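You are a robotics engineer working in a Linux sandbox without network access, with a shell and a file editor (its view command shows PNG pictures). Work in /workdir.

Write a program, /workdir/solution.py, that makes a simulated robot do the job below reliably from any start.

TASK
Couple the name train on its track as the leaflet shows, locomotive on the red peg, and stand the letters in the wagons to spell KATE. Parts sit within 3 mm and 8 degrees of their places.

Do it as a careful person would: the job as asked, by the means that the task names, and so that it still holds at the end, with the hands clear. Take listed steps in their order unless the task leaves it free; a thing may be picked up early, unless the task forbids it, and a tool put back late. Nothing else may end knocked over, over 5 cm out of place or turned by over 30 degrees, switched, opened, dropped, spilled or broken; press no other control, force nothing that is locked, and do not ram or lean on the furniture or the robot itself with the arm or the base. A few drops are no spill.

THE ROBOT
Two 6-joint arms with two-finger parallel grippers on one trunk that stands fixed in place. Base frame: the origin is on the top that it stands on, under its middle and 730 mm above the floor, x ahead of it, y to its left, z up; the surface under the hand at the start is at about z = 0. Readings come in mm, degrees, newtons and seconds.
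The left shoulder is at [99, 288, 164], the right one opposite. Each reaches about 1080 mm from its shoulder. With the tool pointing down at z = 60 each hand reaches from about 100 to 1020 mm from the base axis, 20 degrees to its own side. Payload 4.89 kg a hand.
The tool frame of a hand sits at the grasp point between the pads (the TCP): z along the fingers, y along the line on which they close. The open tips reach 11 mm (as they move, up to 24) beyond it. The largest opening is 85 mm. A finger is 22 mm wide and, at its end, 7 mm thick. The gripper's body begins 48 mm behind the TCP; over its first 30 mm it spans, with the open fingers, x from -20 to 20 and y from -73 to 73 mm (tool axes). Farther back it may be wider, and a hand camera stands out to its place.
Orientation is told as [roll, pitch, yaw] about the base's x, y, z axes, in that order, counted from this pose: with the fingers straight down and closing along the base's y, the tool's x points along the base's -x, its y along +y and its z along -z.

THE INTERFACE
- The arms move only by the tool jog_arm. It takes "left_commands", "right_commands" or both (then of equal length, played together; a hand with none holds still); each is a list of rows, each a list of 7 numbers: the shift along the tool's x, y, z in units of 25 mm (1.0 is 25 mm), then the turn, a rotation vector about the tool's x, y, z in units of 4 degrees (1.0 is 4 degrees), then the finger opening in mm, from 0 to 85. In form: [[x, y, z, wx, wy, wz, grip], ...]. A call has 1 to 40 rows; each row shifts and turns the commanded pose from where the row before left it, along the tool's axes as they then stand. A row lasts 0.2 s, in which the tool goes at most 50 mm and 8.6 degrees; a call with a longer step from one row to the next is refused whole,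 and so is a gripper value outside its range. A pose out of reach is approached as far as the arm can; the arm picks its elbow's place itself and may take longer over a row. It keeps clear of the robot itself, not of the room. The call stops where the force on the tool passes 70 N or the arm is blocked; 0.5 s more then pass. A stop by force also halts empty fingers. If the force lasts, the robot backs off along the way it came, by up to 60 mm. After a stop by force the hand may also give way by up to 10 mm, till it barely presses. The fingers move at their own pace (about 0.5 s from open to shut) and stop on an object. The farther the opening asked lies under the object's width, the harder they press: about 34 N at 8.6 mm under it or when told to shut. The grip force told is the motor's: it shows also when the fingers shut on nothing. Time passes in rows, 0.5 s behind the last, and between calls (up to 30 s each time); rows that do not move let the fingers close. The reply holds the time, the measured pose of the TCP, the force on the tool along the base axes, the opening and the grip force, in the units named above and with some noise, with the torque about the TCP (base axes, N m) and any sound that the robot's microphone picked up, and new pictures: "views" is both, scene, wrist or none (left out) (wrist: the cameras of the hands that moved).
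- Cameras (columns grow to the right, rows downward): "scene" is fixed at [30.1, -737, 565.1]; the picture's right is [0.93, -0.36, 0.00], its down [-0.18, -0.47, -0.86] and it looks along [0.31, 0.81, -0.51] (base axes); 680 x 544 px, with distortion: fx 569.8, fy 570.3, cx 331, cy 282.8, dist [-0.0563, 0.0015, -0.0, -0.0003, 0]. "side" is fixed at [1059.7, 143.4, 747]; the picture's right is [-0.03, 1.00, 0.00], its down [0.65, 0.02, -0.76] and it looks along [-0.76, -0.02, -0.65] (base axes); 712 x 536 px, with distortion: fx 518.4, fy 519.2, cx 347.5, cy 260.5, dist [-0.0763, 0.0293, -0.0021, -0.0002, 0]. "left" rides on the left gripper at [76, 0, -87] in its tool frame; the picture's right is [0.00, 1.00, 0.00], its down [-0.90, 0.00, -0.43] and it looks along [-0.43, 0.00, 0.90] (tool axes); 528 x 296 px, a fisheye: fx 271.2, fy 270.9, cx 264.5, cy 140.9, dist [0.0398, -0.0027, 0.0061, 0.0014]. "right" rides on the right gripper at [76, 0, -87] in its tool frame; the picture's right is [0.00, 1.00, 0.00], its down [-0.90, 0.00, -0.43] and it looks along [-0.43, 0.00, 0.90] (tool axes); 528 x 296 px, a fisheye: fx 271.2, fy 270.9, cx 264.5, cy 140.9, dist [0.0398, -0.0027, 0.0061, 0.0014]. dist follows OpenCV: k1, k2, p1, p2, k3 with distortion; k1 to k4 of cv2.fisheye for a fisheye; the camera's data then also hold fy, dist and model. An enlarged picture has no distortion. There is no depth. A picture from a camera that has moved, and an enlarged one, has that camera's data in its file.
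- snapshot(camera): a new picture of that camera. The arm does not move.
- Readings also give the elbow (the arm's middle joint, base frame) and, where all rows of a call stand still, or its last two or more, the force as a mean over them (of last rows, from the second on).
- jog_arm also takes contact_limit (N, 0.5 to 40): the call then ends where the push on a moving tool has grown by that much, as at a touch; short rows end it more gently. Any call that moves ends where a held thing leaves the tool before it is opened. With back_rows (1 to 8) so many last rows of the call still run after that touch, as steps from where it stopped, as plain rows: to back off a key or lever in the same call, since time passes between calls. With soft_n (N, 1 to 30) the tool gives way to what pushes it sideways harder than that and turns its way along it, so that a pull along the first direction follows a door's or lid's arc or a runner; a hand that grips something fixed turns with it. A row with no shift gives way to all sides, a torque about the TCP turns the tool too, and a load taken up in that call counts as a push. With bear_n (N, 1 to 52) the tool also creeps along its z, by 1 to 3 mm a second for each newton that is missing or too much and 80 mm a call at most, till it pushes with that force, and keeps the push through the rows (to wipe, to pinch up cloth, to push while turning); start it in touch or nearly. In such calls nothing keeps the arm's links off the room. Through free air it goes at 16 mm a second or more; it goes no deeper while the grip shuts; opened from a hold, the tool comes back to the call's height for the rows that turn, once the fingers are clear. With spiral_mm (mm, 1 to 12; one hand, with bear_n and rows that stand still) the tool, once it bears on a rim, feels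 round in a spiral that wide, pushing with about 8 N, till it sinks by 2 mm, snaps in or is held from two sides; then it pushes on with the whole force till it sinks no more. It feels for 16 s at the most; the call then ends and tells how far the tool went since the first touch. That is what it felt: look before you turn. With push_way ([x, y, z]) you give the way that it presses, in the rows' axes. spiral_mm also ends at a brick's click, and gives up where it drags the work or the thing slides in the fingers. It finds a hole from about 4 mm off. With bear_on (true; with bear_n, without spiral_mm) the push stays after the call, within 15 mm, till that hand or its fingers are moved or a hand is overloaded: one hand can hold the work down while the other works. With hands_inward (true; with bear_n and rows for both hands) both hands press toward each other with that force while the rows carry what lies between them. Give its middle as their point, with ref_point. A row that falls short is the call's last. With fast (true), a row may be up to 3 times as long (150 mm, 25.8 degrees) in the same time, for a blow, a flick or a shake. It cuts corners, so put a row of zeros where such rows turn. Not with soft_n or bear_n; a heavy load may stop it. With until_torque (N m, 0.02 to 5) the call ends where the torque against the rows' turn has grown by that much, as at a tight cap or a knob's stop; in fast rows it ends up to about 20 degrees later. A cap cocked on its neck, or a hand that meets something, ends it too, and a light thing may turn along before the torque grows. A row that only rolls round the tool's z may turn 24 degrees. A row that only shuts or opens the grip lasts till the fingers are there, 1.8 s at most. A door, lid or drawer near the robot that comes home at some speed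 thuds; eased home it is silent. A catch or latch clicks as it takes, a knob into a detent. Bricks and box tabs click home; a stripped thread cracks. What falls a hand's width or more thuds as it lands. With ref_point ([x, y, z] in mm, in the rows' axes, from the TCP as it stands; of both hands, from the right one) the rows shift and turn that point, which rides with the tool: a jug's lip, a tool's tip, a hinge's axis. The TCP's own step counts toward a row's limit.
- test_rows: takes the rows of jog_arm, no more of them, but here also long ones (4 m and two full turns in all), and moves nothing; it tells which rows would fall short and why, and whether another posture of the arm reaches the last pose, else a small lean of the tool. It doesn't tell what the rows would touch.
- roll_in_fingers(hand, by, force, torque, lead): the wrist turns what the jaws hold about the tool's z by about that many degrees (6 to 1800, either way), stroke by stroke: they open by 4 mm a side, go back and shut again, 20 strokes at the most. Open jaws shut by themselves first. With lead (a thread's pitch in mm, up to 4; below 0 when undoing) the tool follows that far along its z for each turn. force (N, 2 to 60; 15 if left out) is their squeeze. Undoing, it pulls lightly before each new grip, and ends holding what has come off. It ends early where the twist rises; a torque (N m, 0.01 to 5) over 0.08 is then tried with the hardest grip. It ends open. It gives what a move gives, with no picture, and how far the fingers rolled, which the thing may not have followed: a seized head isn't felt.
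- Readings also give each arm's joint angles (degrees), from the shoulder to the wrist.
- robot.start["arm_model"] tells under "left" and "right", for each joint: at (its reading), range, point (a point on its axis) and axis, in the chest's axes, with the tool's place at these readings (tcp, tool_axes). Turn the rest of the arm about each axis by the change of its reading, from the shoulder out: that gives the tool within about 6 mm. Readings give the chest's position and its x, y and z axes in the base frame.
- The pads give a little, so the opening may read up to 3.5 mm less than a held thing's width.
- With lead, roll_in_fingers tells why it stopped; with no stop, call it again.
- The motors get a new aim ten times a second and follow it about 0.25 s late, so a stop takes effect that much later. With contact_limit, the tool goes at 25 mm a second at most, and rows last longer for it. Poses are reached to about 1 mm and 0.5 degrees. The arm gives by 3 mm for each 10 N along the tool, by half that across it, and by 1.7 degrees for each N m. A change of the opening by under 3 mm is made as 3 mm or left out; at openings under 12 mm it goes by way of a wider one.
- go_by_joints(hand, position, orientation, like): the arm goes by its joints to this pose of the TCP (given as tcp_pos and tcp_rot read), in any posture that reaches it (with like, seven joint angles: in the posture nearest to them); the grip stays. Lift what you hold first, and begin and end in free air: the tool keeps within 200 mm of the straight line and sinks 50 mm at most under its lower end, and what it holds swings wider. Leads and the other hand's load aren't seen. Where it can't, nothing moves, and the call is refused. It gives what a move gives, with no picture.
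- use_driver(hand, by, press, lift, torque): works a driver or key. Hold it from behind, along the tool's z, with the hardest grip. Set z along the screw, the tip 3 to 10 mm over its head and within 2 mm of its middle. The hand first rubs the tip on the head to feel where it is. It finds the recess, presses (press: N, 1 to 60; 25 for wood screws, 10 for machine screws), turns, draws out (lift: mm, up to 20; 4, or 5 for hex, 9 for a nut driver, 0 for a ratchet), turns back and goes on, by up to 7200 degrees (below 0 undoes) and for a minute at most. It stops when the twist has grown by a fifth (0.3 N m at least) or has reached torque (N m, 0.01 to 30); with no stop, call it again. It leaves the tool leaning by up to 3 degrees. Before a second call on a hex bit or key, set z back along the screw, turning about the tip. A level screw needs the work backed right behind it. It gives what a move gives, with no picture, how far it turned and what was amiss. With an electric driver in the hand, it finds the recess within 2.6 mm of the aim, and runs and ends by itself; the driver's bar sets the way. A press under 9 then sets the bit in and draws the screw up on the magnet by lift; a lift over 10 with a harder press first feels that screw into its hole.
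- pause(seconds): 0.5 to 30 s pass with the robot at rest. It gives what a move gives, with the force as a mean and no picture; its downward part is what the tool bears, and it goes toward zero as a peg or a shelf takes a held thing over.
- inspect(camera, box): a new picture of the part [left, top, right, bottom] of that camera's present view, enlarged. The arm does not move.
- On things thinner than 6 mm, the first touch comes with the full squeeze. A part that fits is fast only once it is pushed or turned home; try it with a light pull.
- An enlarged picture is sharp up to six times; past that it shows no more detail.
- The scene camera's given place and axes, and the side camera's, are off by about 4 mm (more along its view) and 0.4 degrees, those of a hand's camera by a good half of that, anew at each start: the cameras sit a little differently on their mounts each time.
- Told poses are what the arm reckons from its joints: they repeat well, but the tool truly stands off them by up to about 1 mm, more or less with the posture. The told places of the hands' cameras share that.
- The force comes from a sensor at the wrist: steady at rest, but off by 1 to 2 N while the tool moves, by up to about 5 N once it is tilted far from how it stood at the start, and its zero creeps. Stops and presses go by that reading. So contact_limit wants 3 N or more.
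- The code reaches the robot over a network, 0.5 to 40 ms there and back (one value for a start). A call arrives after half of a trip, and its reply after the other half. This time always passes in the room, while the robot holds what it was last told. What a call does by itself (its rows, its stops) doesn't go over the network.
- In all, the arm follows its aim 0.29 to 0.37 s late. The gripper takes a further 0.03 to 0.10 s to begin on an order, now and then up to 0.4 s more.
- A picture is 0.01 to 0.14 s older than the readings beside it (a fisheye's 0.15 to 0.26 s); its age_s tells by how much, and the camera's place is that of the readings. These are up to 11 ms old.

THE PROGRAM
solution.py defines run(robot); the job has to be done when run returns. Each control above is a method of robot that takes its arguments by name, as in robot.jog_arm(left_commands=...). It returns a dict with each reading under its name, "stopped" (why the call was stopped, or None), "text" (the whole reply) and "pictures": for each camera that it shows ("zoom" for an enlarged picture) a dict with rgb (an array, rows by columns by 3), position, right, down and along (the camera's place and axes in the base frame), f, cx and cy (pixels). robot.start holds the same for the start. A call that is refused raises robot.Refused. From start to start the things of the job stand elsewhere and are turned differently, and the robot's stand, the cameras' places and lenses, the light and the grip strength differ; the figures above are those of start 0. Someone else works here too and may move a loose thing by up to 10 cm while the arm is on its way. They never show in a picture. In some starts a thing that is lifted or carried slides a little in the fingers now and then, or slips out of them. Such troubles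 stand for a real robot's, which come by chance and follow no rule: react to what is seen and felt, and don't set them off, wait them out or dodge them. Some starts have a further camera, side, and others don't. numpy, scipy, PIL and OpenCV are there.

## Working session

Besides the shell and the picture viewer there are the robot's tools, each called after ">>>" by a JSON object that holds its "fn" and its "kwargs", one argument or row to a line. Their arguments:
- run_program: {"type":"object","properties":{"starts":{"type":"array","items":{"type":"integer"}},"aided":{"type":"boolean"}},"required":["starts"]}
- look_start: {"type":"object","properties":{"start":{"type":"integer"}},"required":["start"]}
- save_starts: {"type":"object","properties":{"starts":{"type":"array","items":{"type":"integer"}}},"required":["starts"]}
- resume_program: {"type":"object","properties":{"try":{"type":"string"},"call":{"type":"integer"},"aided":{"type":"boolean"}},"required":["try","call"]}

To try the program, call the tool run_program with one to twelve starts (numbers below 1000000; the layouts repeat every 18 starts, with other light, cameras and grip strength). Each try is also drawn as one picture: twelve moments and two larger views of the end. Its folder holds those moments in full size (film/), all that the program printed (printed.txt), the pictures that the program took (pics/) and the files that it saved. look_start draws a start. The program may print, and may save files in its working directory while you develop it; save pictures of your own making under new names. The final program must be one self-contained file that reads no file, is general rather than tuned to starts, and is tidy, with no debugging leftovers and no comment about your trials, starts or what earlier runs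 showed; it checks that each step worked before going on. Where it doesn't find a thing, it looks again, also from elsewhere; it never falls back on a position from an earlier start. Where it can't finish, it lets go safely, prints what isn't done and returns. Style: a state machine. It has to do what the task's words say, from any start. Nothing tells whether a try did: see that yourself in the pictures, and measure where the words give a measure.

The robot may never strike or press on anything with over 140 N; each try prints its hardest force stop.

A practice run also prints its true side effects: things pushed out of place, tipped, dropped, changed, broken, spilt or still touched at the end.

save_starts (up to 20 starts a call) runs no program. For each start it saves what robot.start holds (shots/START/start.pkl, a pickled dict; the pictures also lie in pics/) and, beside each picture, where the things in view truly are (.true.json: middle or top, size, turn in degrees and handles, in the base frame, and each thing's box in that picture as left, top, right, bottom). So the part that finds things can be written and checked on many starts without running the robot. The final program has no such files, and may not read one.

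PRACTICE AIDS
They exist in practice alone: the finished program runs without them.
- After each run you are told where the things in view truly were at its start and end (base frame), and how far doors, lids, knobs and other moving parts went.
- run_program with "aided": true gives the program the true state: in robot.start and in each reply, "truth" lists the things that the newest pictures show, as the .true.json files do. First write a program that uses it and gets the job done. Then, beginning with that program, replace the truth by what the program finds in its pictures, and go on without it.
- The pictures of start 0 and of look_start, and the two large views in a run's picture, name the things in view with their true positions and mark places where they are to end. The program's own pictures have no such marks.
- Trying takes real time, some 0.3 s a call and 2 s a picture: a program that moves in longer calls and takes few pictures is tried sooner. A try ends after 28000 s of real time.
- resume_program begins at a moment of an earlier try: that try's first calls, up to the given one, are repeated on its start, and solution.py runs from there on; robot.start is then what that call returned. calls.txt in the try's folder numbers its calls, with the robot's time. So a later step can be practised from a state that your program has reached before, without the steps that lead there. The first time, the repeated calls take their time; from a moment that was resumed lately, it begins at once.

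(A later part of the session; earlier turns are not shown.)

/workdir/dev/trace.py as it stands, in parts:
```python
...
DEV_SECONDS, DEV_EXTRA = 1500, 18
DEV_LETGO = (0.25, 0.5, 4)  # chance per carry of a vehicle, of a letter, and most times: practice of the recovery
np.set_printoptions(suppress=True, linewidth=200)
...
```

```bash
cd /workdir && sed -i 's/^DEV_LETGO = (0.25, 0.5, 4)/DEV_LETGO = (0.0, 0.0, 0)/' dev/trace.py && dev/build.sh dev/trace.py; rm -f trace.txt; cat src/a_geometry.py src/b_parts.py
```

```text
1891 solution.py
"""Builds the name train: the locomotive on the red peg, four wagons behind it, then K, A, T and E.

Every part is found by fitting a model of its edges and colours to pictures of the hand cameras.
A state machine takes one part after the other from where it lies to its place, and looks at the
result of each step before it goes on. Lengths are in mm; a pose is a 4 x 4 matrix.
"""
import contextlib
import functools
import itertools
from collections import Counter
from dataclasses import dataclass

import cv2
import numpy as np
from numpy.lib.stride_tricks import sliding_window_view
from numpy.linalg import inv as inverse
from scipy.linalg import block_diag
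from scipy.optimize import least_squares
from scipy.spatial import ConvexHull
from scipy.spatial.distance import cdist
from scipy.spatial.transform import Rotation

X, Y, Z = np.eye(3)

# The shades of each colour: the hue, how far it may be off, and the least saturation. Strong light pales them.
COLOURS = {'red': [(2, 14, 0.55), (3, 7, 0.42)], 'wood': [(37, 12, 0.3)], 'yellow': [(50, 14, 0.52), (58, 8, 0.33)],
           'green': [(124, 26, 0.26)], 'teal': [(182, 18, 0.4)], 'blue': [(219, 16, 0.45)],
           'purple': [(270, 22, 0.28), (274, 14, 0.22)], 'pink': [(343, 17, 0.22)]}
PAINTS = ['white', 'black', *COLOURS]


# ---------------------------------------------------------------------------------- geometry

def unit(v):
    v = np.asarray(v, float)
    return v / np.maximum(np.linalg.norm(v, axis=-1, keepdims=True), 1e-9)


def turn(axis, degrees):
    return cv2.Rodrigues(unit(axis) * np.radians(degrees))[0]


def swing(a, b):
    """The least rotation that takes direction a to direction b."""
    axis = np.cross(a, b)
    return turn(axis if np.linalg.norm(axis) > 1e-6 else X, angle_between(a, b))


def angle_between(a, b):
    return np.degrees(np.arccos(np.clip(unit(a) @ unit(b), -1, 1)))


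def pose(position=(0, 0, 0), rotation=np.eye(3)):
    result = np.eye(4)
    result[:3, :3], result[:3, 3] = rotation, position
    return result


def apply(p, points):
    return np.asarray(points, float) @ p[:3, :3].T + p[:3, 3]


def shifted(p, shift):
    return pose(p[:3, 3] + shift, p[:3, :3])


def from_twist(twist):
    """The pose given by a shift in mm and a rotation vector in degrees."""
    return pose(twist[:3], cv2.Rodrigues(np.radians(twist[3:]))[0])


def to_twist(p):
    return np.concatenate([p[:3, 3], Rotation.from_matrix(p[:3, :3]).as_rotvec(degrees=True)])


def gap(a, b):
    """How far two poses are apart, in mm and in degrees."""
    cosine = ((a[:3, :3] * b[:3, :3]).sum() - 1) / 2
    return np.linalg.norm(a[:3, 3] - b[:3, 3]), np.degrees(np.arccos(min(max(cosine, -1), 1)))


def within(a, b, distance, angle):
    return np.all(np.less_equal(gap(a, b), (distance, angle)))


def nudged(p, twist, pivot):
    """The pose shifted along the base axes and turned about the pivot."""
    return pose(pivot) @ from_twist(twist) @ pose(-pivot) @ p


def offset_of(p, origin, pivot):
    """The twist by which nudged takes origin to p."""
    return to_twist(pose(-pivot) @ p @ inverse(origin) @ pose(pivot))


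def box(xs, ys, zs):
    return np.array(list(itertools.product(xs, ys, zs)), float)


def lathe(axis, centre, profile, sides=20):
    """Corners of a round body about axis 0, 1 or 2; the profile lists (height, radius)."""
    angles = np.arange(sides) * 2 * np.pi / sides
    points = [(r * np.cos(a), r * np.sin(a), h) for h, r in profile for a in angles]
    return np.roll(points, axis - 2, axis=1) + centre


def beads(a, b, radius, count):
    """A row of balls (x, y, z, radius) from a to b."""
    balls = np.full((count, 4), float(radius))
    balls[:, :3] = a + np.outer(np.arange(count) / (count - 1), np.subtract(b, a))
    return balls


class Solid:
    """A convex body of one paint, less any convex hollows."""

    def __init__(self, paint, corners, *hollows):
        self.paint = paint
        self.hulls = [ConvexHull(points) for points in (corners, *hollows)]
        self.planes = [np.unique(hull.equations.round(6), axis=0) for hull in self.hulls]
        self.middle = (corners.min(0) + corners.max(0)) / 2
        self.radius = np.linalg.norm(corners - self.middle, axis=1).max()

    def distance(self, points):
        """About how far points are outside the body, rather too little; below zero inside."""
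        body, *hollows = [points @ p[:, :3].T + p[:, 3] for p in self.planes]
        most, slant = body.max(1, keepdims=True), (self.planes[0][body.argmax(1), :3] @ self.planes[0][:, :3].T)
        beyond = ((body - slant * most) / np.sqrt(np.maximum(1 - slant ** 2, 1e-3))).max(1)
        outside = np.where(most[:, 0] > 0, np.hypot(most[:, 0], beyond.clip(0)), most[:, 0])
        return np.max([outside] + [-hollow.max(1) for hollow in hollows], axis=0)

    def blocks(self, points, eye):
        """Whether the lines from these points to the eye pass through the body."""
        def span(planes, grown):
            slope = (eye - points) @ planes[:, :3].T
            slope[np.abs(slope) < 1e-9] = 1e-9
            reach = (grown - points @ planes[:, :3].T - planes[:, 3]) / slope
            return np.where(slope < 0, reach, 0).max(1).clip(0), np.where(slope > 0, reach, 1).min(1).clip(max=1)

        enter, leave = span(self.planes[0], -0.08)
        blocked = leave > enter
        for planes in self.planes[1:]:
            hollow_enter, hollow_leave = span(planes, 0.08)
            blocked &= (hollow_enter > enter) | (hollow_leave < leave)
        return blocked


class Body:
    """Several solids that stand in the way of hands and of sight."""

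    def __init__(self, solids):
        self.solids = solids
        self.corners = np.vstack([s.hulls[0].points for s in solids])
        self.middle = (self.corners.min(0) + self.corners.max(0)) / 2
        self.radius = np.linalg.norm(self.corners - self.middle, axis=1).max()

    def distance(self, points):
        return np.min([s.distance(points) for s in self.solids], axis=0)

    def hides(self, points, eye):
        def passing(part):
            offsets = part.middle - points
            return (offsets ** 2).sum(1) - (offsets * rays).sum(1) ** 2 < part.radius ** 2

        rays = unit(eye - points)
        hidden = np.zeros(len(points), bool)
        for solid in self.solids if passing(self).any() else ():
            near = passing(solid) & ~hidden
            if near.any():
                hidden[near] = solid.blocks(points[near], eye)
        return hidden


class Shape(Body):
    """A body with points along its edges and on its skin, by which it is known in a picture.

    It is searched for by what lies within extent of its landmark; rests lists the directions that
    can point up when it lies at rest.
    """

    def __init__(self, solids, spacing, rests, landmark=None, extent=None):
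        super().__init__(solids)
        self.rests = unit(rests)
        self.landmark = self.middle if landmark is None else np.array(landmark, float)
        self.extent = extent or self.radius
        self.sample_edges(spacing)
        self.sample_skin(2 * spacing)
        self.sketches = {}

    def lying(self, spot, rotation):
        """The pose in which it touches the table when turned so, with its middle over the spot."""
        return pose(np.r_[spot - rotation[:2] @ self.middle, -(self.corners @ rotation[2]).min()], rotation)

    def sample_edges(self, spacing):
        rows = []
        for hull in (hull for solid in self.solids for hull in solid.hulls):
            normals = hull.equations[:, :3]
            for face, neighbours in enumerate(hull.neighbors):
                for corner, other in enumerate(neighbours):
                    if other > face and normals[face] @ normals[other] < 0.9999:
                        a, b = hull.points[np.delete(hull.simplices[face], corner)]
                        count = max(1, round(np.linalg.norm(b - a) / spacing))
                        weight = np.linalg.norm(b - a) / count / spacing
                        rows += [np.r_[a + (b - a) * (i + 0.5) / count, unit(b - a), normals[face], normals[other], weight]
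                                 for i in range(count)]
        rows = np.array(rows)
        points, tangents, first, second = np.split(rows[:, :12], 4, axis=1)
        sharp = (first * second).sum(1) < 0.7
        across = np.cross(tangents, first)
        filled = np.mean([self.distance(points + 0.2 * (np.cos(a) * first + np.sin(a) * across)) < 0
                          for a in (np.arange(24) + 0.5) * np.pi / 12], axis=0)
        real = (filled > 0.05) & (filled < 0.95) & np.where(sharp, np.abs(filled - 0.5) > 0.07, filled < 0.6)
        self.edges, self.tangents, self.weights = points[real], tangents[real], rows[real, 12]
        self.faces, self.sharp = (first[real], second[real]), sharp[real]

    def sample_skin(self, spacing):
        random = np.random.default_rng(0)
        rows, paints = [], []
        for solid in self.solids:
            hull = solid.hulls[0]
            triangles = hull.points[hull.simplices]
            areas = np.linalg.norm(np.cross(*(triangles[:, 1:] - triangles[:, :1]).swapaxes(0, 1)), axis=1)
            faces = random.choice(len(areas), int(hull.area / spacing ** 2) + 1, p=areas / areas.sum())
            shares = random.dirichlet(np.ones(3), len(faces))
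            rows.append(np.c_[np.einsum('ij,ijk->ik', shares, triangles[faces]), hull.equations[faces, :3]])
            paints += [PAINTS.index(solid.paint)] * len(faces)
        rows = np.vstack(rows)
        outside = np.abs(self.distance(rows[:, :3])) < 0.01
        self.skin, self.normals, self.paints = rows[outside, :3], rows[outside, 3:], np.array(paints)[outside]

    def edges_from(self, eye):
        """Indices of the edge points that show from this place."""
        facing = [((eye - self.edges) * normals).sum(1) > 0 for normals in self.faces]
        edges = np.flatnonzero(self.sharp | (facing[0] != facing[1]))
        return edges[~self.hides(self.edges[edges], eye)]

    def sketch_from(self, direction):
        """Indices of a few evenly spread edge and skin points that show from this direction, a tuple."""
        def pick(indices, points, weights, count):
            total = np.cumsum(weights * (np.linalg.norm(points - self.landmark, axis=1) <= self.extent))
            return indices[np.searchsorted(total, np.linspace(0.005, 0.995, count) * total[-1])]

        if direction not in self.sketches:
            ray = unit(np.add(direction, 0.02))
            eye = self.landmark + 8 * self.extent * ray
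            edges, skin = self.edges_from(eye), np.flatnonzero(self.normals @ ray > 0)
            skin = skin[~self.hides(self.skin[skin], eye)]
            breadths = self.weights[edges] * np.linalg.norm(np.cross(self.tangents[edges], ray), axis=1)
            self.sketches[direction] = (pick(edges, self.edges[edges], breadths, 110),
                                        pick(skin, self.skin[skin], self.normals[skin] @ ray, 50))
        return self.sketches[direction]


# ------------------------------------------------------------------------------------- parts
# A part's x runs toward the tail of the train, as the name reads; z is up from its underside.

WORD = 'KATE'
TWO_FACED = 'AT'
TRACK_PEG = -165.0
GROOVE_FLOOR = 10.6
SLOT_FLOOR = 21.0
HITCH = {'locomotive': 41.0, 'wagon': 31.0}
BOARD_HEIGHT = 12.0
LETTER_PAINTS = {'K': 'red', 'A': 'yellow', 'T': 'green', 'E': 'purple', 'L': 'teal', 'N': 'pink'}


def peg(paint, x, base):
    return Solid(paint, lathe(2, (x, 0, base), [(0, 3), (8.9, 3), (10.4, 1.5)]))


def running_gear(paint, hitch, axles):
    """The ring in front, the tongue with its peg behind, and the wheels."""
    solids = [Solid(paint, lathe(2, (-hitch, 0, 0), [(12.6, 6.9), (16.6, 6.9)]),
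                    lathe(2, (-hitch, 0, 0), [(12.59, 3.55), (16.61, 3.55)])),
              Solid(paint, box((5.8 - hitch, 9 - hitch), (-4, 4), (12.6, 16.6))),
              Solid(paint, box((hitch - 9, hitch + 5), (-5, 5), (8.4, 11.9))), peg(paint, hitch, 11.9)]
    for x, side in itertools.product(axles, (-1, 1)):
        centre = (x, 16.5 * side, 9)
        solids += [Solid('black', lathe(1, centre, [(-2.3, 7), (-1.1, 8.95), (1.1, 8.95), (2.3, 7)], 16)),
                   Solid(paint, lathe(1, centre, [(0, 3.15), (2.55 * side, 3.15)], 12))]
    return solids


def wagon_shape():
    body = Solid('white', box((-23, 23), (-13, 13), (8.4, 30)), box((-15.43, 15.43), (-4.35, 4.35), (SLOT_FLOOR, 30.01)))
    return Shape([body] + running_gear('white', HITCH['wagon'], (-14, 14)), 1.2, [Z, Y - 0.42 * Z, -Y - 0.42 * Z, -Z])


def locomotive_shape():
    return Shape([Solid('blue', box((-33, 33), (-13, 13), (8.4, 19.2))),
                  Solid('blue', box((7.3, 31.9), (-12.8, 12.8), (18, 55))),
                  Solid('blue', lathe(0, (0, 0, 30), [(-32.3, 9), (-29.3, 11.6), (8, 11.6)], 24)),
                  Solid('black', box((5.1, 32.9), (-13.9, 13.9), (54.7, 57))),
                  Solid('black', lathe(2, (-21.2, 0, 0), [(38, 3.95), (56.1, 6.1)])),
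                  Solid('white', box((12.9, 26.3), (-13.1, 13.1), (38, 49.4)))]
                 + running_gear('blue', HITCH['locomotive'], (-22, 0, 22)), 1.5, [Z, Y - 0.1 * Z, -Y - 0.1 * Z, -Z])


def letter_shape(letter):
    """A foot that fits a slot, and strokes given by their left and right ends below and above."""
    strokes = {'K': [(9, -17, -9, 51, -17, -9), (9, 7, 17, 32, -8.5, 1.5), (26, -16.3, -6.3, 51, 7, 17)],
               'A': [(9, -17, -8.5, 51, -4, 4), (9, 8.5, 17, 51, -4, 4), (17.3, -8, 8, 24.4, -8, 8)],
               'T': [(8, -4.5, 4.5, 50, -4.5, 4.5), (43, -17, 17, 51, -17, 17)],
               'E': [(9, -15, -7, 51, -15, -7), (9, -15, 15, 17, -15, 15), (26, -15, 10, 34, -15, 10),
                     (43, -15, 15, 51, -15, 15)],
               'L': [(9, -15, -7, 51, -15, -7), (9, -15, 15, 17, -15, 15)],
               'N': [(9, -17, -9, 51, -17, -9), (9, 9, 17, 51, 9, 17), (9, 8, 17, 51, -17, -8)]}[letter]
    pieces = [np.vstack([box((-15, 15), (-4, 4), (1, 9)), box((-14, 14), (-3, 3), (0,))])]
    pieces += [np.vstack([box(s[1:3], (-4, 4), s[:1]), box(s[4:], (-4, 4), s[3:4])]) for s in strokes]
    taper = 0.31 * Z * (letter == 'A')
    return Shape([Solid(LETTER_PAINTS[letter], piece) for piece in pieces], 0.9, [Z, X - taper, -X - taper, Y, -Y, -Z])


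def track_shape():
    grooves = [box((-158, 174), (13.4 * side, 19.7 * side), (GROOVE_FLOOR, 13.61)) for side in (-1, 1)]
    return Shape([Solid('wood', box((-180, 180), (-35, 35), (1.5, 13.6)), *grooves),
                  Solid('red', box((-175.9, -160.1), (-7.9, 7.9), (12, 22.6))), peg('red', TRACK_PEG, 22.6)],
                 1.8, [Z], landmark=(TRACK_PEG, 0, 22.6), extent=110)


def leaflet_shape():
    """The sheet with the stand behind it, as one wedge on its front edge."""
    return Shape([Solid('white', np.vstack([box((-210, 210), (0, 193), (0,)), box((-210, 210), (153,), (264,))]))], 10, [Z])


SHAPES = {'wagon': wagon_shape(), 'locomotive': locomotive_shape(), 'track': track_shape(), 'leaflet': leaflet_shape(),
          **{letter: letter_shape(letter) for letter in LETTER_PAINTS}}


class Thing:
    """Something on the table as last seen: how well it matched, what share of it showed, its pose's spread."""

    def __init__(self, kind, where, shape=None):
        self.kind, self.pose, self.shape = kind, where, shape or SHAPES[kind]
        self.merit, self.shown, self.spread = 0.0, 0.0, None

    @property
    def middle(self):
        return apply(self.pose, self.shape.middle)

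    @property
    def landmark(self):
        return apply(self.pose, self.shape.landmark)

    @property
    def corners(self):
        return apply(self.pose, self.shape.corners)

    @property
    def tilt(self):
        return angle_between(self.pose[:3, 2], Z)

    @property
    def sides(self):
        """The bearings from which one of its long sides shows well."""
        return np.degrees(np.arctan2(self.pose[1, 1], self.pose[0, 1])) + np.array([-40, -20, 20, 40, 140, 160, 200, 220])

    @property
    def balls(self):
        """Small balls along its edges."""
        return np.insert(apply(self.pose, self.shape.edges[::25]), 3, 2.0, axis=1)

    def half_turned(self, axis=Z):
        """Its pose after half a turn about this axis of its own."""
        return self.pose @ nudged(pose(), np.r_[0, 0, 0, 180 * axis], self.shape.middle * Z)

    def hides(self, points, eye):
        back = inverse(self.pose)
        return self.shape.hides(apply(back, points), apply(back, eye))

    def room_to(self, balls):
        """The least distance from these balls, up to 40 mm."""
        near = balls[np.linalg.norm(balls[:, :3] - self.middle, axis=1) < self.shape.radius + balls[:, 3] + 40]
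        if not len(near):
            return 40.0
        return min(40.0, (self.shape.distance(apply(inverse(self.pose), near[:, :3])) - near[:, 3]).min())


def best_of(things):
    return max(things, key=lambda thing: thing.merit, default=None)
```

```bash
cd /workdir && cat src/f_job.py
```

```text
# --------------------------------------------------------------------------------------- job

MOST_STATES = 500
MOST_SECONDS = 3000
TRIES_PER_STEP = 20
SEARCHES_PER_STEP = 3
GRIPPED = [0.8, 0.5, 2, 1.2, 1, 1]
TWISTED = [6, 0.5, 6, 3, 12, 1.5]
LOWERINGS = [((0, 0), 9), ((0, 0), 14), ((1, 0), 14), ((-1, 0), 14), ((0, 0.9), 14), ((0, -0.9), 14)]


class Job:
    """The state machine. Each state is a method that returns the next one."""

    def __init__(self, robot):
        self.robot, self.place = robot, Workplace(robot)
        self.step = self.part = self.plan = None
        self.origin = self.last_seen = self.reading = None
        self.tries, self.searches = Counter(), Counter()
        self.tried, self.handled, self.troubles = [], {}, {}
        self.setbacks, self.inspected = 0, False

    @property
    def train(self):
        return self.place.train

    def run(self):
        state = self.begin
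        for _ in range(MOST_STATES):
            try:
                state = state()
            except (Mishap, self.robot.Refused) as mishap:
                self.troubles[self.step] = str(mishap)
                state = self.begin if self.step is None else self.recover
            if not state:
                return
        self.finish()

    def start_over(self, trouble):
        """Notes why this try at the part came to nothing."""
        self.troubles[self.step] = trouble
        self.tried.append((self.part.middle, None))
        return self.choose

    # Getting to know the table

    def begin(self):
        """Lifts the hands above all that stands on the table."""
        self.tries[None] += 1
        if self.tries[None] > SEARCHES_PER_STEP:
            return self.finish
        for hand in self.place.hands:
            hand.follow(line(hand.aim, shifted(hand.aim, max(0.0, 400 - hand.aim[2, 3]) * Z)))
        return self.survey if self.place.leaflet else self.find_leaflet

    def find_leaflet(self):
        """Finds the leaflet's stand, which the arms have to keep clear of."""
        best = Thing('leaflet', None)
        for y, slant in ((0, 40), (-120, 32), (120, 32), (-300, 36), (300, 36)):
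            view = self.place.look(np.array([590.0, y, 110]), 330, 600, slant, (180, 165, 195))
            if view:
                poses = [pose((x, y + aside, 0), turn(Z, yaw))
                         for x in range(400, 651, 30) for aside in range(-200, 201, 50) for yaw in range(-120, -55, 5)]
                best = best_of([best, view.find(Thing('leaflet', None), poses, 30, LEVEL)])
            if best.merit > 0.6:
                break
        self.place.leaflet = best if best.merit > 0.3 else None
        return self.survey

    def survey(self):
        """Looks over the table for the parts and the track."""
        views = (self.place.overlook(spot, 18) for spot in FIRST_VIEWS)
        track = best_of(track for view in views if view for track in view.discover('track'))
        if not track:
            return self.find_track
        self.place.train = Train(track)
        return self.calibrate

    def find_track(self):
        """Looks for the track all over the table; what is on it is taken to have moved with it."""
        for spot in views_round(self.train.track.landmark if self.train else np.array(FIRST_VIEWS[0])):
            view = self.place.overlook(spot, 28)
            track = view and best_of(view.discover('track'))
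            if track:
                self.place.train = self.train or Train(track)
                self.train.move_to(track.pose)
                self.place.loose = list(filter(self.place.is_loose, self.place.loose))
                return self.calibrate
        raise Mishap('the track was not found')

    def calibrate(self):
        """Has each hand look at the red peg from four sides, to learn how its camera sits."""
        track, found = self.train.track, False
        for hand in self.place.hands[::-1]:
            views = (self.look_at_peg(bearing + np.array([-20, 0, 20]), [hand]) for bearing in (0, 90, 180, 270))
            looks = [(view.camera, self.train.measure_track(view)) for view in views if view]
            least = max([0.45] + [0.75 * seen.merit for _, seen in looks])
            if looks := [(camera, seen) for camera, seen in looks if seen.merit > least]:
                self.train.move_to(hand.calibrate(track, looks))
                self.train.anchor, found = track.pose, True
        if not found:
            raise Mishap('the track is not where it was')
        return self.inspect if self.train.parts else self.choose

    def look_at_peg(self, bearings=ALL_ROUND, hands=None):
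        return self.place.look(apply(self.train.track.pose, (TRACK_PEG + 25, 0, 14)), 70, 230, 24, bearings, hands)

    # Fetching a part

    def choose(self):
        """Takes up the first step that is not done, with the likeliest part for it or with one that is in its way."""
        if self.place.loads:
            return self.resume
        steps = [step for step in range(len(STEPS)) if self.train.is_ready_for(step)
                 and self.tries[step] < TRIES_PER_STEP and self.searches[step] < SEARCHES_PER_STEP]
        if not steps or self.place.time > MOST_SECONDS:
            return self.finish if self.inspected else self.inspect
        self.step = steps[0]
        self.tries[self.step] += 1
        self.part = min(self.candidates(), key=self.awkwardness, default=None)
        if not self.part:
            return self.search
        if not self.seems_home():
            self.part = self.place.topmost(self.in_the_way() or self.part)
        return self.examine

    def in_the_way(self):
        """Another loose part that lies in the place of this step, if there is one."""
        place = Thing(STEPS[self.step], self.train.goal(self.step)).balls
        return next((thing for thing in self.place.loose_parts if thing is not self.part and thing.room_to(place) < 1), None)

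    def candidates(self):
        return [thing for thing in self.place.loose if thing.kind == STEPS[self.step]]

    def awkwardness(self, part):
        failures = sum(np.linalg.norm(middle - part.middle) < 15 for middle, _ in self.tried)
        distance = np.linalg.norm(part.middle - self.train.goal(self.step)[:3, 3])
        return distance + 200 * failures + 1500 * max(0, 0.55 - part.merit)

    def search(self):
        """Looks over the table again, beginning where the part was last seen."""
        for spot in views_round(self.train.track.middle if self.last_seen is None else self.last_seen):
            self.place.overlook(spot, 22 + 6 * self.searches[self.step])
            if any(thing.merit > GOOD_ENOUGH for thing in self.candidates()):
                return self.choose
        self.searches[self.step] += 1
        self.troubles[self.step] = 'the part was not found'
        return self.choose

    def examine(self):
        """Looks at the part and its neighbours from near by, if it can from before one of its sides."""
        old, self.last_seen = self.part, self.part.middle
        view = self.place.look(old.middle, 105, 280, 36, old.sides) or self.place.look(old.middle, 105, 330, 20)
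        if not view:
            return self.start_over('no hand finds a way to look at the part')
        self.place.take_note(view, old)
        part = best_of(thing for thing in self.place.loose if thing.kind == old.kind and coincide(thing, old))
        if not part or part.merit < GOOD_ENOUGH:
            return self.start_over('the part is no longer where it was')
        self.part = part
        self.settle_reading()
        return self.accept if self.seems_home() and self.train.shows_home(view, self.step, part) else self.make_plan

    def settle_reading(self):
        """A and T look the same from both sides; they are taken to face the way that K did, or as they were left."""
        part = self.part
        if part.kind == 'K' and self.reading is None:
            self.reading = part.pose
        elif part.kind in TWO_FACED:
            known = self.handled[part.kind].pose if part.kind in self.handled else self.reading
            if known is not None and part.pose[:3, 0] @ known[:3, 0] < 0:
                part.pose = part.half_turned()

    def seems_home(self):
        return self.part.kind == STEPS[self.step] and within(self.train.goal(self.step), self.part.pose, 5, 8)

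    def can_go_home(self):
        return self.part.kind == STEPS[self.step] and self.train.is_ready_for(self.step) and not self.in_the_way()

    def make_plan(self):
        """Finds a hand and a grasp that take the part to its place, else to where it can be taken anew."""
        self.plan = Planner(self.place, self.part, self.tried).plan(self.train.goal(self.step) if self.can_go_home() else None)
        if not self.plan:
            return self.start_over('no hand finds a way to take the part')
        self.tried.append((self.part.middle, self.plan.grasp))
        return self.pick

    def pick(self):
        """Looks once more from just above the part, takes it, and lifts it."""
        hand, grasp, part = self.plan.hand, self.plan.grasp, self.part
        hand.opening = grasp.opening
        if not self.place.travel(hand, backed(part.pose @ grasp.tool, HOVER)):
            return self.start_over('the hand finds no way to the part')
        view = self.place.view(hand, part.middle, 1.3 * part.shape.radius)
        seen = view.find(part, [part.pose, part.half_turned()] if part.kind == 'wagon' else [part.pose], 10, LOOSE / 4, 2)
        if seen.merit < GOOD_ENOUGH or not within(seen.pose, part.pose, 7, 8):
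            return self.start_over('the part is no longer where it was')
        joined = view.fit(part, part.spread + ARM_ERROR)
        part.pose = (joined if joined.merit > seen.merit - 0.06 else seen).pose
        self.origin, self.setbacks, self.inspected = part.pose, 0, False

        tool = part.pose @ grasp.tool
        if hand.feel_to(backed(tool, 35), 5) > 2 or hand.feel_to(tool, 2.5) > 2.5:
            raise Mishap('the fingers met something on their way to the part')
        hand.grip(0.0)
        if abs(hand.width - grasp.width) > 4:
            raise Mishap('the fingers did not close on the part as meant')
        hand.take(part, inverse(grasp.tool))
        self.place.loose.remove(part)
        self.handled[part.kind] = part
        short = hand.feel_to(shifted(hand.aim, 14 * (part.pose[:3, 2] if part.tilt < 12 else Z)), 3, 15)
        self.check_load()
        if short > 5:
            self.release(hand)
            return self.start_over('the part did not come free')
        return self.put_in_place if self.plan.stop is None else self.set_down

    # Putting it down

    def has_load(self):
        return bool(self.place.loads) and abs(self.plan.hand.width - self.plan.grasp.width) < 5

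    def check_load(self):
        if not self.has_load():
            raise Mishap('the part has left the fingers')

    def sight_load(self, view):
        """Measures how the part sits in the fingers: as it was gripped, or slid down, or twisted."""
        hand, part = self.plan.hand, self.part
        self.check_load()
        axes, gripped = hand.tool[:3, :3], hand.tool @ inverse(self.plan.grasp.tool)
        seen = max((view.fit(part, spread_of(GRIPPED, axes), shifted(gripped, -slide * Z)) for slide in (0, 3.5, 7)),
                   key=lambda thing: thing.merit - 0.015 * gap(thing.pose, part.pose)[0])
        poses = [nudged(gripped, np.r_[depth * axes[:, 2], pitch * axes[:, 1]], part.landmark)
                 for pitch in range(-30, 31, 6) for depth in (0, 6)]
        twisted = view.find(part, poses, 10, spread_of(TWISTED, axes), 5)
        # A letter in its usual grip is seen edge on, where a wrong pose can match nearly as well.
        if twisted.merit > seen.merit + (0.3 if self.plan.grasp.width < 10 else 0.08):
            seen = twisted
        if seen.merit > GOOD_ENOUGH:
            hand.take(part, inverse(hand.tool) @ seen.pose)

    def sight_joint(self):
        """Measures the held part and its place in one picture."""
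        joint = apply(self.train.goal(self.step), (-HITCH[self.part.kind] / 2, 0, 15) if self.part.kind in HITCH else (0, 0, 5))
        view = self.place.view(self.plan.hand, (joint + self.part.middle) / 2, 62)
        self.sight_load(view)
        if not self.train.sight(view, self.step):
            raise Mishap('the train is not where it was')

    def tool_for(self, where, height):
        """The tool pose that holds the part so far above this pose."""
        return shifted(where @ inverse(self.plan.hand.hold), height * Z)

    def tool_over_goal(self, offset, height):
        return self.tool_for(self.train.goal(self.step) @ pose((*offset, 0)), height)

    def put_in_place(self):
        """Lines the part up over its place and lowers it by feel, until it is seen to be home."""
        hand = self.plan.hand
        behind = (6, 0) if self.part.kind in HITCH else (0, 0)
        if not self.place.travel(hand, self.tool_over_goal(behind, 40)):
            raise Mishap('the hand finds no way to the train')
        self.sight_joint()
        self.line_up(behind, 1)
        for nudge, force in LOWERINGS:
            self.line_up(nudge, 3)
            hand.feel_to(shifted(hand.aim, (self.tool_over_goal(nudge, -1.5) - hand.tool)[2, 3] * Z), 1.2, force)
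            self.sight_joint()
            if self.train.is_home(self.step, self.part):
                return self.let_go
            hand.follow(line(hand.aim, shifted(hand.aim, (self.tool_over_goal(nudge, 13) - hand.tool)[2, 3] * Z), 3))
            self.sight_joint()
        raise Mishap('the part does not go into its place')

    def line_up(self, offset, moves):
        """Brings the part to just above its place, looking anew after each move."""
        hand = self.plan.hand
        for _ in range(moves):
            above = self.tool_over_goal(offset, 13)
            if np.linalg.norm((above - hand.tool)[:2, 3]) < 0.55 and within(above, hand.tool, 2, 0.8):
                return
            if hand.feel_to(above @ inverse(hand.tool) @ hand.aim, 4) > 3:
                raise Mishap('the part met something above its place')
            self.sight_joint()

    def let_go(self):
        """Lets go, and sees that the part stays where it belongs."""
        hand, part = self.plan.hand, self.part
        self.release(hand)
        view = self.place.view(hand, part.middle, 70)
        return self.accept if self.train.shows_home(view, self.step, part) else self.start_over('the part did not stay in its place')

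    def accept(self):
        self.place.loose.remove(self.part)
        self.train.parts[self.step] = self.part
        self.tried, self.place.used_eyes, self.last_seen = [], [], None
        return self.choose

    def set_down(self):
        """Puts the part on the table: where it was planned, else on any free spot, else where it came from."""
        hand = self.plan.hand
        others = Planner(self.place, self.part, []).indirect([(0, hand, self.plan.grasp)])
        stops = itertools.chain([] if self.setbacks else [self.plan.stop],
                                (plan.stop for plan in itertools.islice(others, 24)), [self.origin])
        stop = next((stop for stop in stops if self.place.travel(hand, self.tool_for(stop, BOARD_HEIGHT + 25))), None)
        if stop is None:
            raise Mishap('the hand finds no way to a free spot')
        self.sight_load(self.place.view(hand, self.part.middle, 1.3 * self.part.shape.radius))
        if hand.feel_to(self.tool_for(stop, BOARD_HEIGHT + 5), 4) > 3:
            self.place.avoid(self.part.middle)
            raise Mishap('the part met something above a free spot')
        hand.feel_to(self.tool_for(stop, -3), 1.2, 4)
        self.check_load()
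        self.release(hand)
        return self.choose

    def release(self, hand):
        """Opens the fingers a little and draws them back."""
        part, hand.load = hand.load, None
        if part:
            part.merit, self.last_seen = 1.0, part.middle
            self.place.loose.append(part)
        hand.grip(min(max(hand.width + 10, hand.opening), WIDE_OPEN))
        hand.feel_to(backed(hand.aim, 50), 5, 15)

    # Setting things right, and ending

    def recover(self):
        """Frees the hands after a mishap."""
        near_train = fallen = False
        for hand in self.place.hands:
            hand.follow([hand.aim])
            if hand.tool[2, 3] < 400 and self.train.track.room_to(np.array([[*hand.tool[:2, 3], 10, 50]])) < 0:
                near_train, self.last_seen = True, hand.tool[:3, 3]
            if hand.load and not self.has_load():
                fallen, self.last_seen, hand.load = True, hand.tool[:3, 3], None
            if hand.tool[2, 3] < TRAVEL_HEIGHT + 20:
                if hand.load:
                    hand.feel_to(shifted(hand.aim, 30 * Z), 5, 15)
                else:
                    self.release(hand)
        return self.look_round if near_train or fallen else self.choose

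    def look_round(self):
        """Takes note of what lies where the mishap was, and farther off until a fallen part is found."""
        for spot in views_round(self.last_seen)[:5]:
            self.place.overlook(spot, 22)
            things = [*self.place.loose, *self.place.loads, *self.train.parts.values()]
            if sum(thing.kind == self.part.kind and thing.merit > GOOD_ENOUGH for thing in things) >= STEPS.count(self.part.kind):
                break
        return self.inspect if self.train.track.room_to(np.array([[*self.last_seen[:2], 10, 80]])) < 0 else self.choose

    def resume(self):
        """Goes on with a part that is still in hand: to its place once more, else to a free spot."""
        self.setbacks += 1
        if self.setbacks == 1 and self.plan.stop is None and self.can_go_home():
            return self.put_in_place
        return self.set_down if self.setbacks < 6 else self.finish

    def inspect(self):
        """Looks at the track and at each part of the train; what is not in its place counts as loose again."""
        views = (self.look_at_peg() for _ in range(3))
        if not any(self.train.sight(view, 0) for view in views if view):
            return self.find_track
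        for step, part in sorted(self.train.parts.items()):
            views = (self.place.look(part.middle, 70, 260, 35, part.sides) for _ in range(3))
            if step in self.train.parts and not any(self.train.shows_home(view, step, part) for view in views if view):
                self.place.loose += self.train.take_out(step)
                self.troubles[step] = 'the part is not in its place'
        self.inspected = True
        return self.choose

    def finish(self):
        """Puts down what is still held, takes the hands away, and tells what is not done."""
        for hand in sorted(self.place.hands, key=lambda hand: hand.tool[2, 3]):
            with contextlib.suppress(Mishap, self.robot.Refused):
                if hand.load:
                    hand.feel_to(shifted(hand.aim, -hand.load.corners[:, 2].min() * Z), 2, 5)
                    self.release(hand)
                self.place.park(hand)
        for step, kind in enumerate(STEPS):
            if not self.train or step not in self.train.parts:
                name = f'wagon {step}' if kind == 'wagon' else f'letter {kind}' if kind in WORD else kind
                print(f'Not done: {name}:', self.troubles.get(step if self.train else None, 'an earlier step was not done'))


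def views_round(place):
    """This place, then all places from which the table is looked over, the nearest first."""
    return [place[:2], *sorted(FIRST_VIEWS + FURTHER_VIEWS, key=lambda spot: np.linalg.norm(spot - place[:2]))]


def run(robot):
    Job(robot).run()
```

>>> {"fn": "run_program", "kwargs": {
  "starts": [86,82,75,81,84,87]
}}

```text
start 86: the program ran to its end; ended at 681 s after 367 calls; force stops 0; side effects: none; picture: runs/016_start86/film.png
truly, at the start (base frame, mm): train track middle [396.0, 8.0, 17.0], turned -94.0 degrees; toy locomotive middle [541.0, 328.0, 17.0], turned 28.0 degrees; toy wagon middle [366.0, 474.0, 27.0], turned -30.0 degrees; toy wagon middle [312.0, 332.0, 27.0], turned -120.0 degrees; toy wagon middle [211.0, 426.0, 21.0], turned 179.0 degrees; toy wagon middle [212.0, 237.0, 16.0], turned 79.0 degrees; purple letter middle [450.0, -265.0, 30.0], turned -90.0 degrees; red letter middle [375.0, -265.0, 30.0], turned -90.0 degrees; green letter middle [375.0, -365.0, 30.0], turned -90.0 degrees; yellow letter middle [300.0, -365.0, 30.0], turned -90.0 degrees; name train leaflet middle [621.0, -8.0, 133.0], turned -90.0 degrees; wagon board middle [355.0, 375.0, 6.0], turned -94.0 degrees; pink letter middle [450.0, -365.0, 30.0], turned -90.0 degrees; letter board middle [370.0, -315.0, 6.0], turned -90.0 degrees; teal letter middle [300.0, -265.0, 30.0], turned -90.0 degrees
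truly, at the end (base frame, mm): train track middle [396.0, 8.0, 17.0], turned -94.0 degrees; toy locomotive middle [405.0, 133.0, 40.0], turned -94.0 degrees; toy wagon middle [387.0, -124.0, 26.0], turned -94.0 degrees; toy wagon middle [395.0, 0.0, 26.0], turned -94.0 degrees; toy wagon middle [391.0, -62.0, 26.0], turned -94.0 degrees; toy wagon middle [400.0, 61.0, 26.0], turned -94.0 degrees; purple letter middle [387.0, -125.0, 58.0], turned -94.0 degrees; red letter middle [400.0, 61.0, 58.0], turned -94.0 degrees; green letter middle [392.0, -62.0, 58.0], turned -94.0 degrees; yellow letter middle [396.0, -1.0, 58.0], turned -94.0 degrees
[183] set_down step 0: 
[419] recover step 4: the arm was stopped on its way
end t=681 calls=367 views=95 real=2442 cpu=141 tries=[1, 2, 1, 1, 1, 2, 1, 1, 1, 1] placed=9 rss=208

start 82: the program ran to its end; ended at 629 s after 352 calls; force stops 0; side effects: none; picture: runs/016_start82/film.png
truly, at the start (base frame, mm): train track middle [306.0, -90.0, 17.0], turned -85.0 degrees; toy locomotive middle [403.0, 44.0, 29.0], turned 75.0 degrees; toy wagon middle [177.0, 359.0, 20.0], turned 53.0 degrees; toy wagon middle [313.0, 343.0, 27.0], turned -92.0 degrees; toy wagon middle [188.0, 65.0, 15.0], turned -51.0 degrees; toy wagon middle [333.0, 184.0, 27.0], turned 30.0 degrees; purple letter middle [400.0, -365.0, 30.0], turned -90.0 degrees; red letter middle [325.0, -365.0, 30.0], turned -90.0 degrees; green letter middle [325.0, -465.0, 30.0], turned -90.0 degrees; yellow letter middle [250.0, -465.0, 30.0], turned -90.0 degrees; name train leaflet middle [566.0, -106.0, 133.0], turned -90.0 degrees; pink letter middle [400.0, -465.0, 30.0], turned -90.0 degrees; letter board middle [320.0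, -415.0, 6.0], turned -90.0 degrees; teal letter middle [250.0, -365.0, 30.0], turned -90.0 degrees; wagon board middle [320.0, 235.0, 6.0], turned -90.0 degrees; green lead plug middle [319.0, -602.0, 7.0], turned -90.0 degrees
truly, at the end (base frame, mm): train track middle [306.0, -90.0, 17.0], turned -85.0 degrees; toy locomotive middle [294.0, 34.0, 40.0], turned -85.0 degrees; toy wagon middle [318.0, -222.0, 26.0], turned -85.0 degrees; toy wagon middle [313.0, -161.0, 26.0], turned -85.0 degrees; toy wagon middle [301.0, -38.0, 26.0], turned -85.0 degrees; toy wagon middle [306.0, -100.0, 26.0], turned -84.0 degrees; purple letter middle [318.0, -222.0, 58.0], turned -85.0 degrees; red letter middle [301.0, -39.0, 58.0], turned -86.0 degrees; green letter middle [313.0, -162.0, 58.0], turned -84.0 degrees; yellow letter middle [306.0, -101.0, 58.0], turned -84.0 degrees
[348] set_down step 4: 
end t=629 calls=352 views=95 real=2324 cpu=131 tries=[1, 1, 1, 1, 1, 2, 1, 1, 1, 1] placed=9 rss=197

start 75: the program ran to its end; ended at 861 s after 454 calls; force stops 0; side effects: none; picture: runs/016_start75/film.png
truly, at the start (base frame, mm): train track middle [346.0, -15.0, 17.0], turned 82.0 degrees; toy locomotive middle [333.0, 526.0, 17.0], turned 169.0 degrees; toy wagon middle [258.0, 358.0, 27.0], turned -99.0 degrees; toy wagon middle [152.0, 87.0, 15.0], turned -26.0 degrees; toy wagon middle [171.0, 280.0, 20.0], turned -1.0 degrees; toy wagon middle [152.0, 171.0, 15.0], turned 90.0 degrees; purple letter middle [378.0, -308.0, 30.0], turned -84.0 degrees; red letter middle [304.0, -315.0, 30.0], turned -84.0 degrees; green letter middle [314.0, -415.0, 30.0], turned -84.0 degrees; yellow letter middle [239.0, -422.0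, 30.0], turned -84.0 degrees; name train leaflet middle [567.0, -82.0, 133.0], turned -91.0 degrees; pink letter middle [388.0, -408.0, 30.0], turned -84.0 degrees; wagon board middle [327.0, 316.0, 6.0], turned -93.0 degrees; letter board middle [304.0, -366.0, 6.0], turned -84.0 degrees
truly, at the end (base frame, mm): train track middle [346.0, -16.0, 17.0], turned 82.0 degrees; toy locomotive middle [329.0, -140.0, 40.0], turned 82.0 degrees; toy wagon middle [356.0, 54.0, 26.0], turned 82.0 degrees; toy wagon middle [339.0, -69.0, 26.0], turned 83.0 degrees; toy wagon middle [364.0, 116.0, 26.0], turned 83.0 degrees; toy wagon middle [347.0, -8.0, 26.0], turned 82.0 degrees; purple letter middle [378.0, -308.0, 30.0], turned -84.0 degrees; red letter middle [340.0, -68.0, 58.0], turned 83.0 degrees; green letter middle [453.0, -240.0, 21.0], turned -25.0 degrees; yellow letter middle [347.0, -7.0, 58.0], turned 82.0 degrees; name train leaflet middle [567.0, -82.0, 133.0], turned -91.0 degrees; pink letter middle [388.0, -408.0, 30.0], turned -84.0 degrees; letter board middle [304.0, -366.0, 6.0], turned -84.0 degrees; teal letter middle [229.0, -323.0, 30.0], turned -84.0 degrees; green lead plug middle [319.0, -552.0, 7.0], turned -90.0 degrees
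[337] recover step 3: the arm was stopped on its way
[419] search step 4: 
[484] set_down step 4: 
[521] set_down step 4: 
[722] recover step 7: the arm was stopped on its way
[761] over step 7: no hand finds a way to take the part
[772] over step 7: no hand finds a way to take the part
[777] over step 7: no hand finds a way to take the part
[783] over step 7: no hand finds a way to take the part
[793] over step 7: no hand finds a way to take the part
[799] over step 7: no hand finds a way to take the part
[808] over step 7: no hand finds a way to take the part
[813] over step 7: no hand finds a way to take the part
[819] over step 7: no hand finds a way to take the part
[826] over step 7: no hand finds a way to take the part
[836] over step 7: no hand finds a way to take the part
[847] over step 7: no hand finds a way to take the part
[856] over step 7: no hand finds a way to take the part
[861] over step 7: no hand finds a way to take the part
dev abort
end t=861 calls=454 views=123 real=3007 cpu=225 tries=[1, 1, 1, 1, 2, 4, 1, 1, 15] placed=7 rss=206

start 81: the program ran to its end; ended at 691 s after 373 calls; force stops 0; side effects: none; picture: runs/016_start81/film.png
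truly, at the start (base frame, mm): train track middle [315.0, -75.0, 17.0], turned -83.0 degrees; toy locomotive middle [138.0, 219.0, 33.0], turned 27.0 degrees; toy wagon middle [185.0, 100.0, 15.0], turned -144.0 degrees; toy wagon middle [505.0, 215.0, 15.0], turned 83.0 degrees; toy wagon middle [206.0, 321.0, 27.0], turned -148.0 degrees; toy wagon middle [347.0, 404.0, 15.0], turned 158.0 degrees; purple letter middle [400.0, -365.0, 30.0], turned -90.0 degrees; red letter middle [325.0, -365.0, 30.0], turned -90.0 degrees; green letter middle [325.0, -465.0, 30.0], turned -90.0 degrees; yellow letter middle [250.0, -465.0, 30.0], turned -90.0 degrees; name train leaflet middle [560.0, -90.0, 133.0], turned -90.0 degrees; pink letter middle [400.0, -465.0, 30.0], turned -90.0 degrees; letter board middle [320.0, -415.0, 6.0], turned -90.0 degrees; green lead plug middle [319.0, -602.0, 7.0], turned -90.0 degrees; green lead plug middle [319.0, -678.0, 7.0], turned -90.0 degrees; teal letter middle [250.0, -365.0, 30.0], turned -90.0 degrees
truly, at the end (base frame, mm): train track middle [315.0, -75.0, 17.0], turned -83.0 degrees; toy locomotive middle [300.0, 49.0, 40.0], turned -83.0 degrees; toy wagon middle [309.0, -22.0, 26.0], turned -83.0 degrees; toy wagon middle [316.0, -83.0, 26.0], turned -83.0 degrees; toy wagon middle [324.0, -144.0, 26.0], turned -83.0 degrees; toy wagon middle [331.0, -206.0, 26.0], turned -83.0 degrees; purple letter middle [331.0, -207.0, 58.0], turned -83.0 degrees; red letter middle [310.0, -22.0, 58.0], turned -83.0 degrees; green letter middle [324.0, -145.0, 58.0], turned -83.0 degrees; yellow letter middle [317.0, -84.0, 58.0], turned -84.0 degrees
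[175] over step 0: the part is no longer where it was
[186] over step 0: the part is no longer where it was
[452] recover step 5: the arm was stopped on its way
end t=691 calls=373 views=101 real=2510 cpu=131 tries=[1, 3, 1, 1, 1, 1, 2, 1, 1, 1] placed=9 rss=200

start 84: the program ran to its end; ended at 649 s after 361 calls; force stops 0; side effects: none; picture: runs/016_start84/film.png
truly, at the start (base frame, mm): train track middle [301.0, -34.0, 17.0], turned -97.0 degrees; toy locomotive middle [385.0, 269.0, 41.0], turned 151.0 degrees; toy wagon middle [502.0, 377.0, 16.0], turned -147.0 degrees; toy wagon middle [160.0, 64.0, 15.0], turned -41.0 degrees; toy wagon middle [210.0, 186.0, 20.0], turned 4.0 degrees; toy wagon middle [178.0, 282.0, 20.0], turned 29.0 degrees; purple letter middle [400.0, -315.0, 30.0], turned -90.0 degrees; red letter middle [325.0, -315.0, 30.0], turned -90.0 degrees; green letter middle [325.0, -415.0, 30.0], turned -90.0 degrees; yellow letter middle [250.0, -415.0, 30.0], turned -90.0 degrees; name train leaflet middle [560.0, -40.0, 133.0], turned -90.0 degrees; pink letter middle [400.0, -415.0, 30.0], turned -90.0 degrees; letter board middle [320.0, -365.0, 6.0], turned -90.0 degrees; teal letter middle [250.0, -315.0, 30.0], turned -90.0 degrees; wagon board middle [333.0, 315.0, 6.0], turned -86.0 degrees
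truly, at the end (base frame, mm): train track middle [301.0, -34.0, 17.0], turned -97.0 degrees; toy locomotive middle [317.0, 90.0, 40.0], turned -97.0 degrees; toy wagon middle [285.0, -165.0, 26.0], turned -98.0 degrees; toy wagon middle [308.0, 19.0, 26.0], turned -97.0 degrees; toy wagon middle [300.0, -43.0, 26.0], turned -97.0 degrees; toy wagon middle [293.0, -104.0, 26.0], turned -97.0 degrees; purple letter middle [285.0, -166.0, 58.0], turned -98.0 degrees; red letter middle [309.0, 18.0, 58.0], turned -97.0 degrees; green letter middle [292.0, -105.0, 58.0], turned -97.0 degrees; yellow letter middle [300.0, -43.0, 58.0], turned -97.0 degrees
end t=649 calls=361 views=102 real=2287 cpu=136 tries=[1, 1, 1, 1, 1, 1, 1, 1, 1, 1] placed=9 rss=254

start 87: the program ran to its end; ended at 602 s after 341 calls; force stops 0; side effects: none; picture: runs/016_start87/film.png
truly, at the start (base frame, mm): train track middle [303.0, 10.0, 17.0], turned -89.0 degrees; toy locomotive middle [492.0, 300.0, 29.0], turned 94.0 degrees; toy wagon middle [176.0, 305.0, 20.0], turned 85.0 degrees; toy wagon middle [167.0, 89.0, 15.0], turned -19.0 degrees; toy wagon middle [423.0, 338.0, 27.0], turned -71.0 degrees; toy wagon middle [294.0, 402.0, 27.0], turned 83.0 degrees; purple letter middle [400.0, -265.0, 30.0], turned -90.0 degrees; red letter middle [325.0, -265.0, 30.0], turned -90.0 degrees; green letter middle [325.0, -365.0, 30.0], turned -90.0 degrees; yellow letter middle [250.0, -365.0, 30.0], turned -90.0 degrees; name train leaflet middle [560.0, 10.0, 133.0], turned -90.0 degrees; pink letter middle [400.0, -365.0, 30.0], turned -90.0 degrees; letter board middle [320.0, -315.0, 6.0], turned -90.0 degrees; teal letter middle [250.0, -265.0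, 30.0], turned -90.0 degrees; wagon board middle [320.0, 335.0, 6.0], turned -90.0 degrees; green lead plug middle [319.0, -502.0, 7.0], turned -90.0 degrees
truly, at the end (base frame, mm): train track middle [303.0, 10.0, 17.0], turned -89.0 degrees; toy locomotive middle [301.0, 135.0, 40.0], turned -89.0 degrees; toy wagon middle [304.0, 2.0, 26.0], turned -90.0 degrees; toy wagon middle [303.0, 64.0, 26.0], turned -89.0 degrees; toy wagon middle [305.0, -59.0, 26.0], turned -88.0 degrees; toy wagon middle [306.0, -121.0, 26.0], turned -89.0 degrees; purple letter middle [306.0, -122.0, 58.0], turned -89.0 degrees; red letter middle [303.0, 63.0, 58.0], turned -89.0 degrees; green letter middle [305.0, -60.0, 58.0], turned -88.0 degrees; yellow letter middle [304.0, 1.0, 58.0], turned -90.0 degrees
end t=602 calls=341 views=97 real=2103 cpu=129 tries=[1, 1, 1, 1, 1, 1, 1, 1, 1, 1] placed=9 rss=255
```

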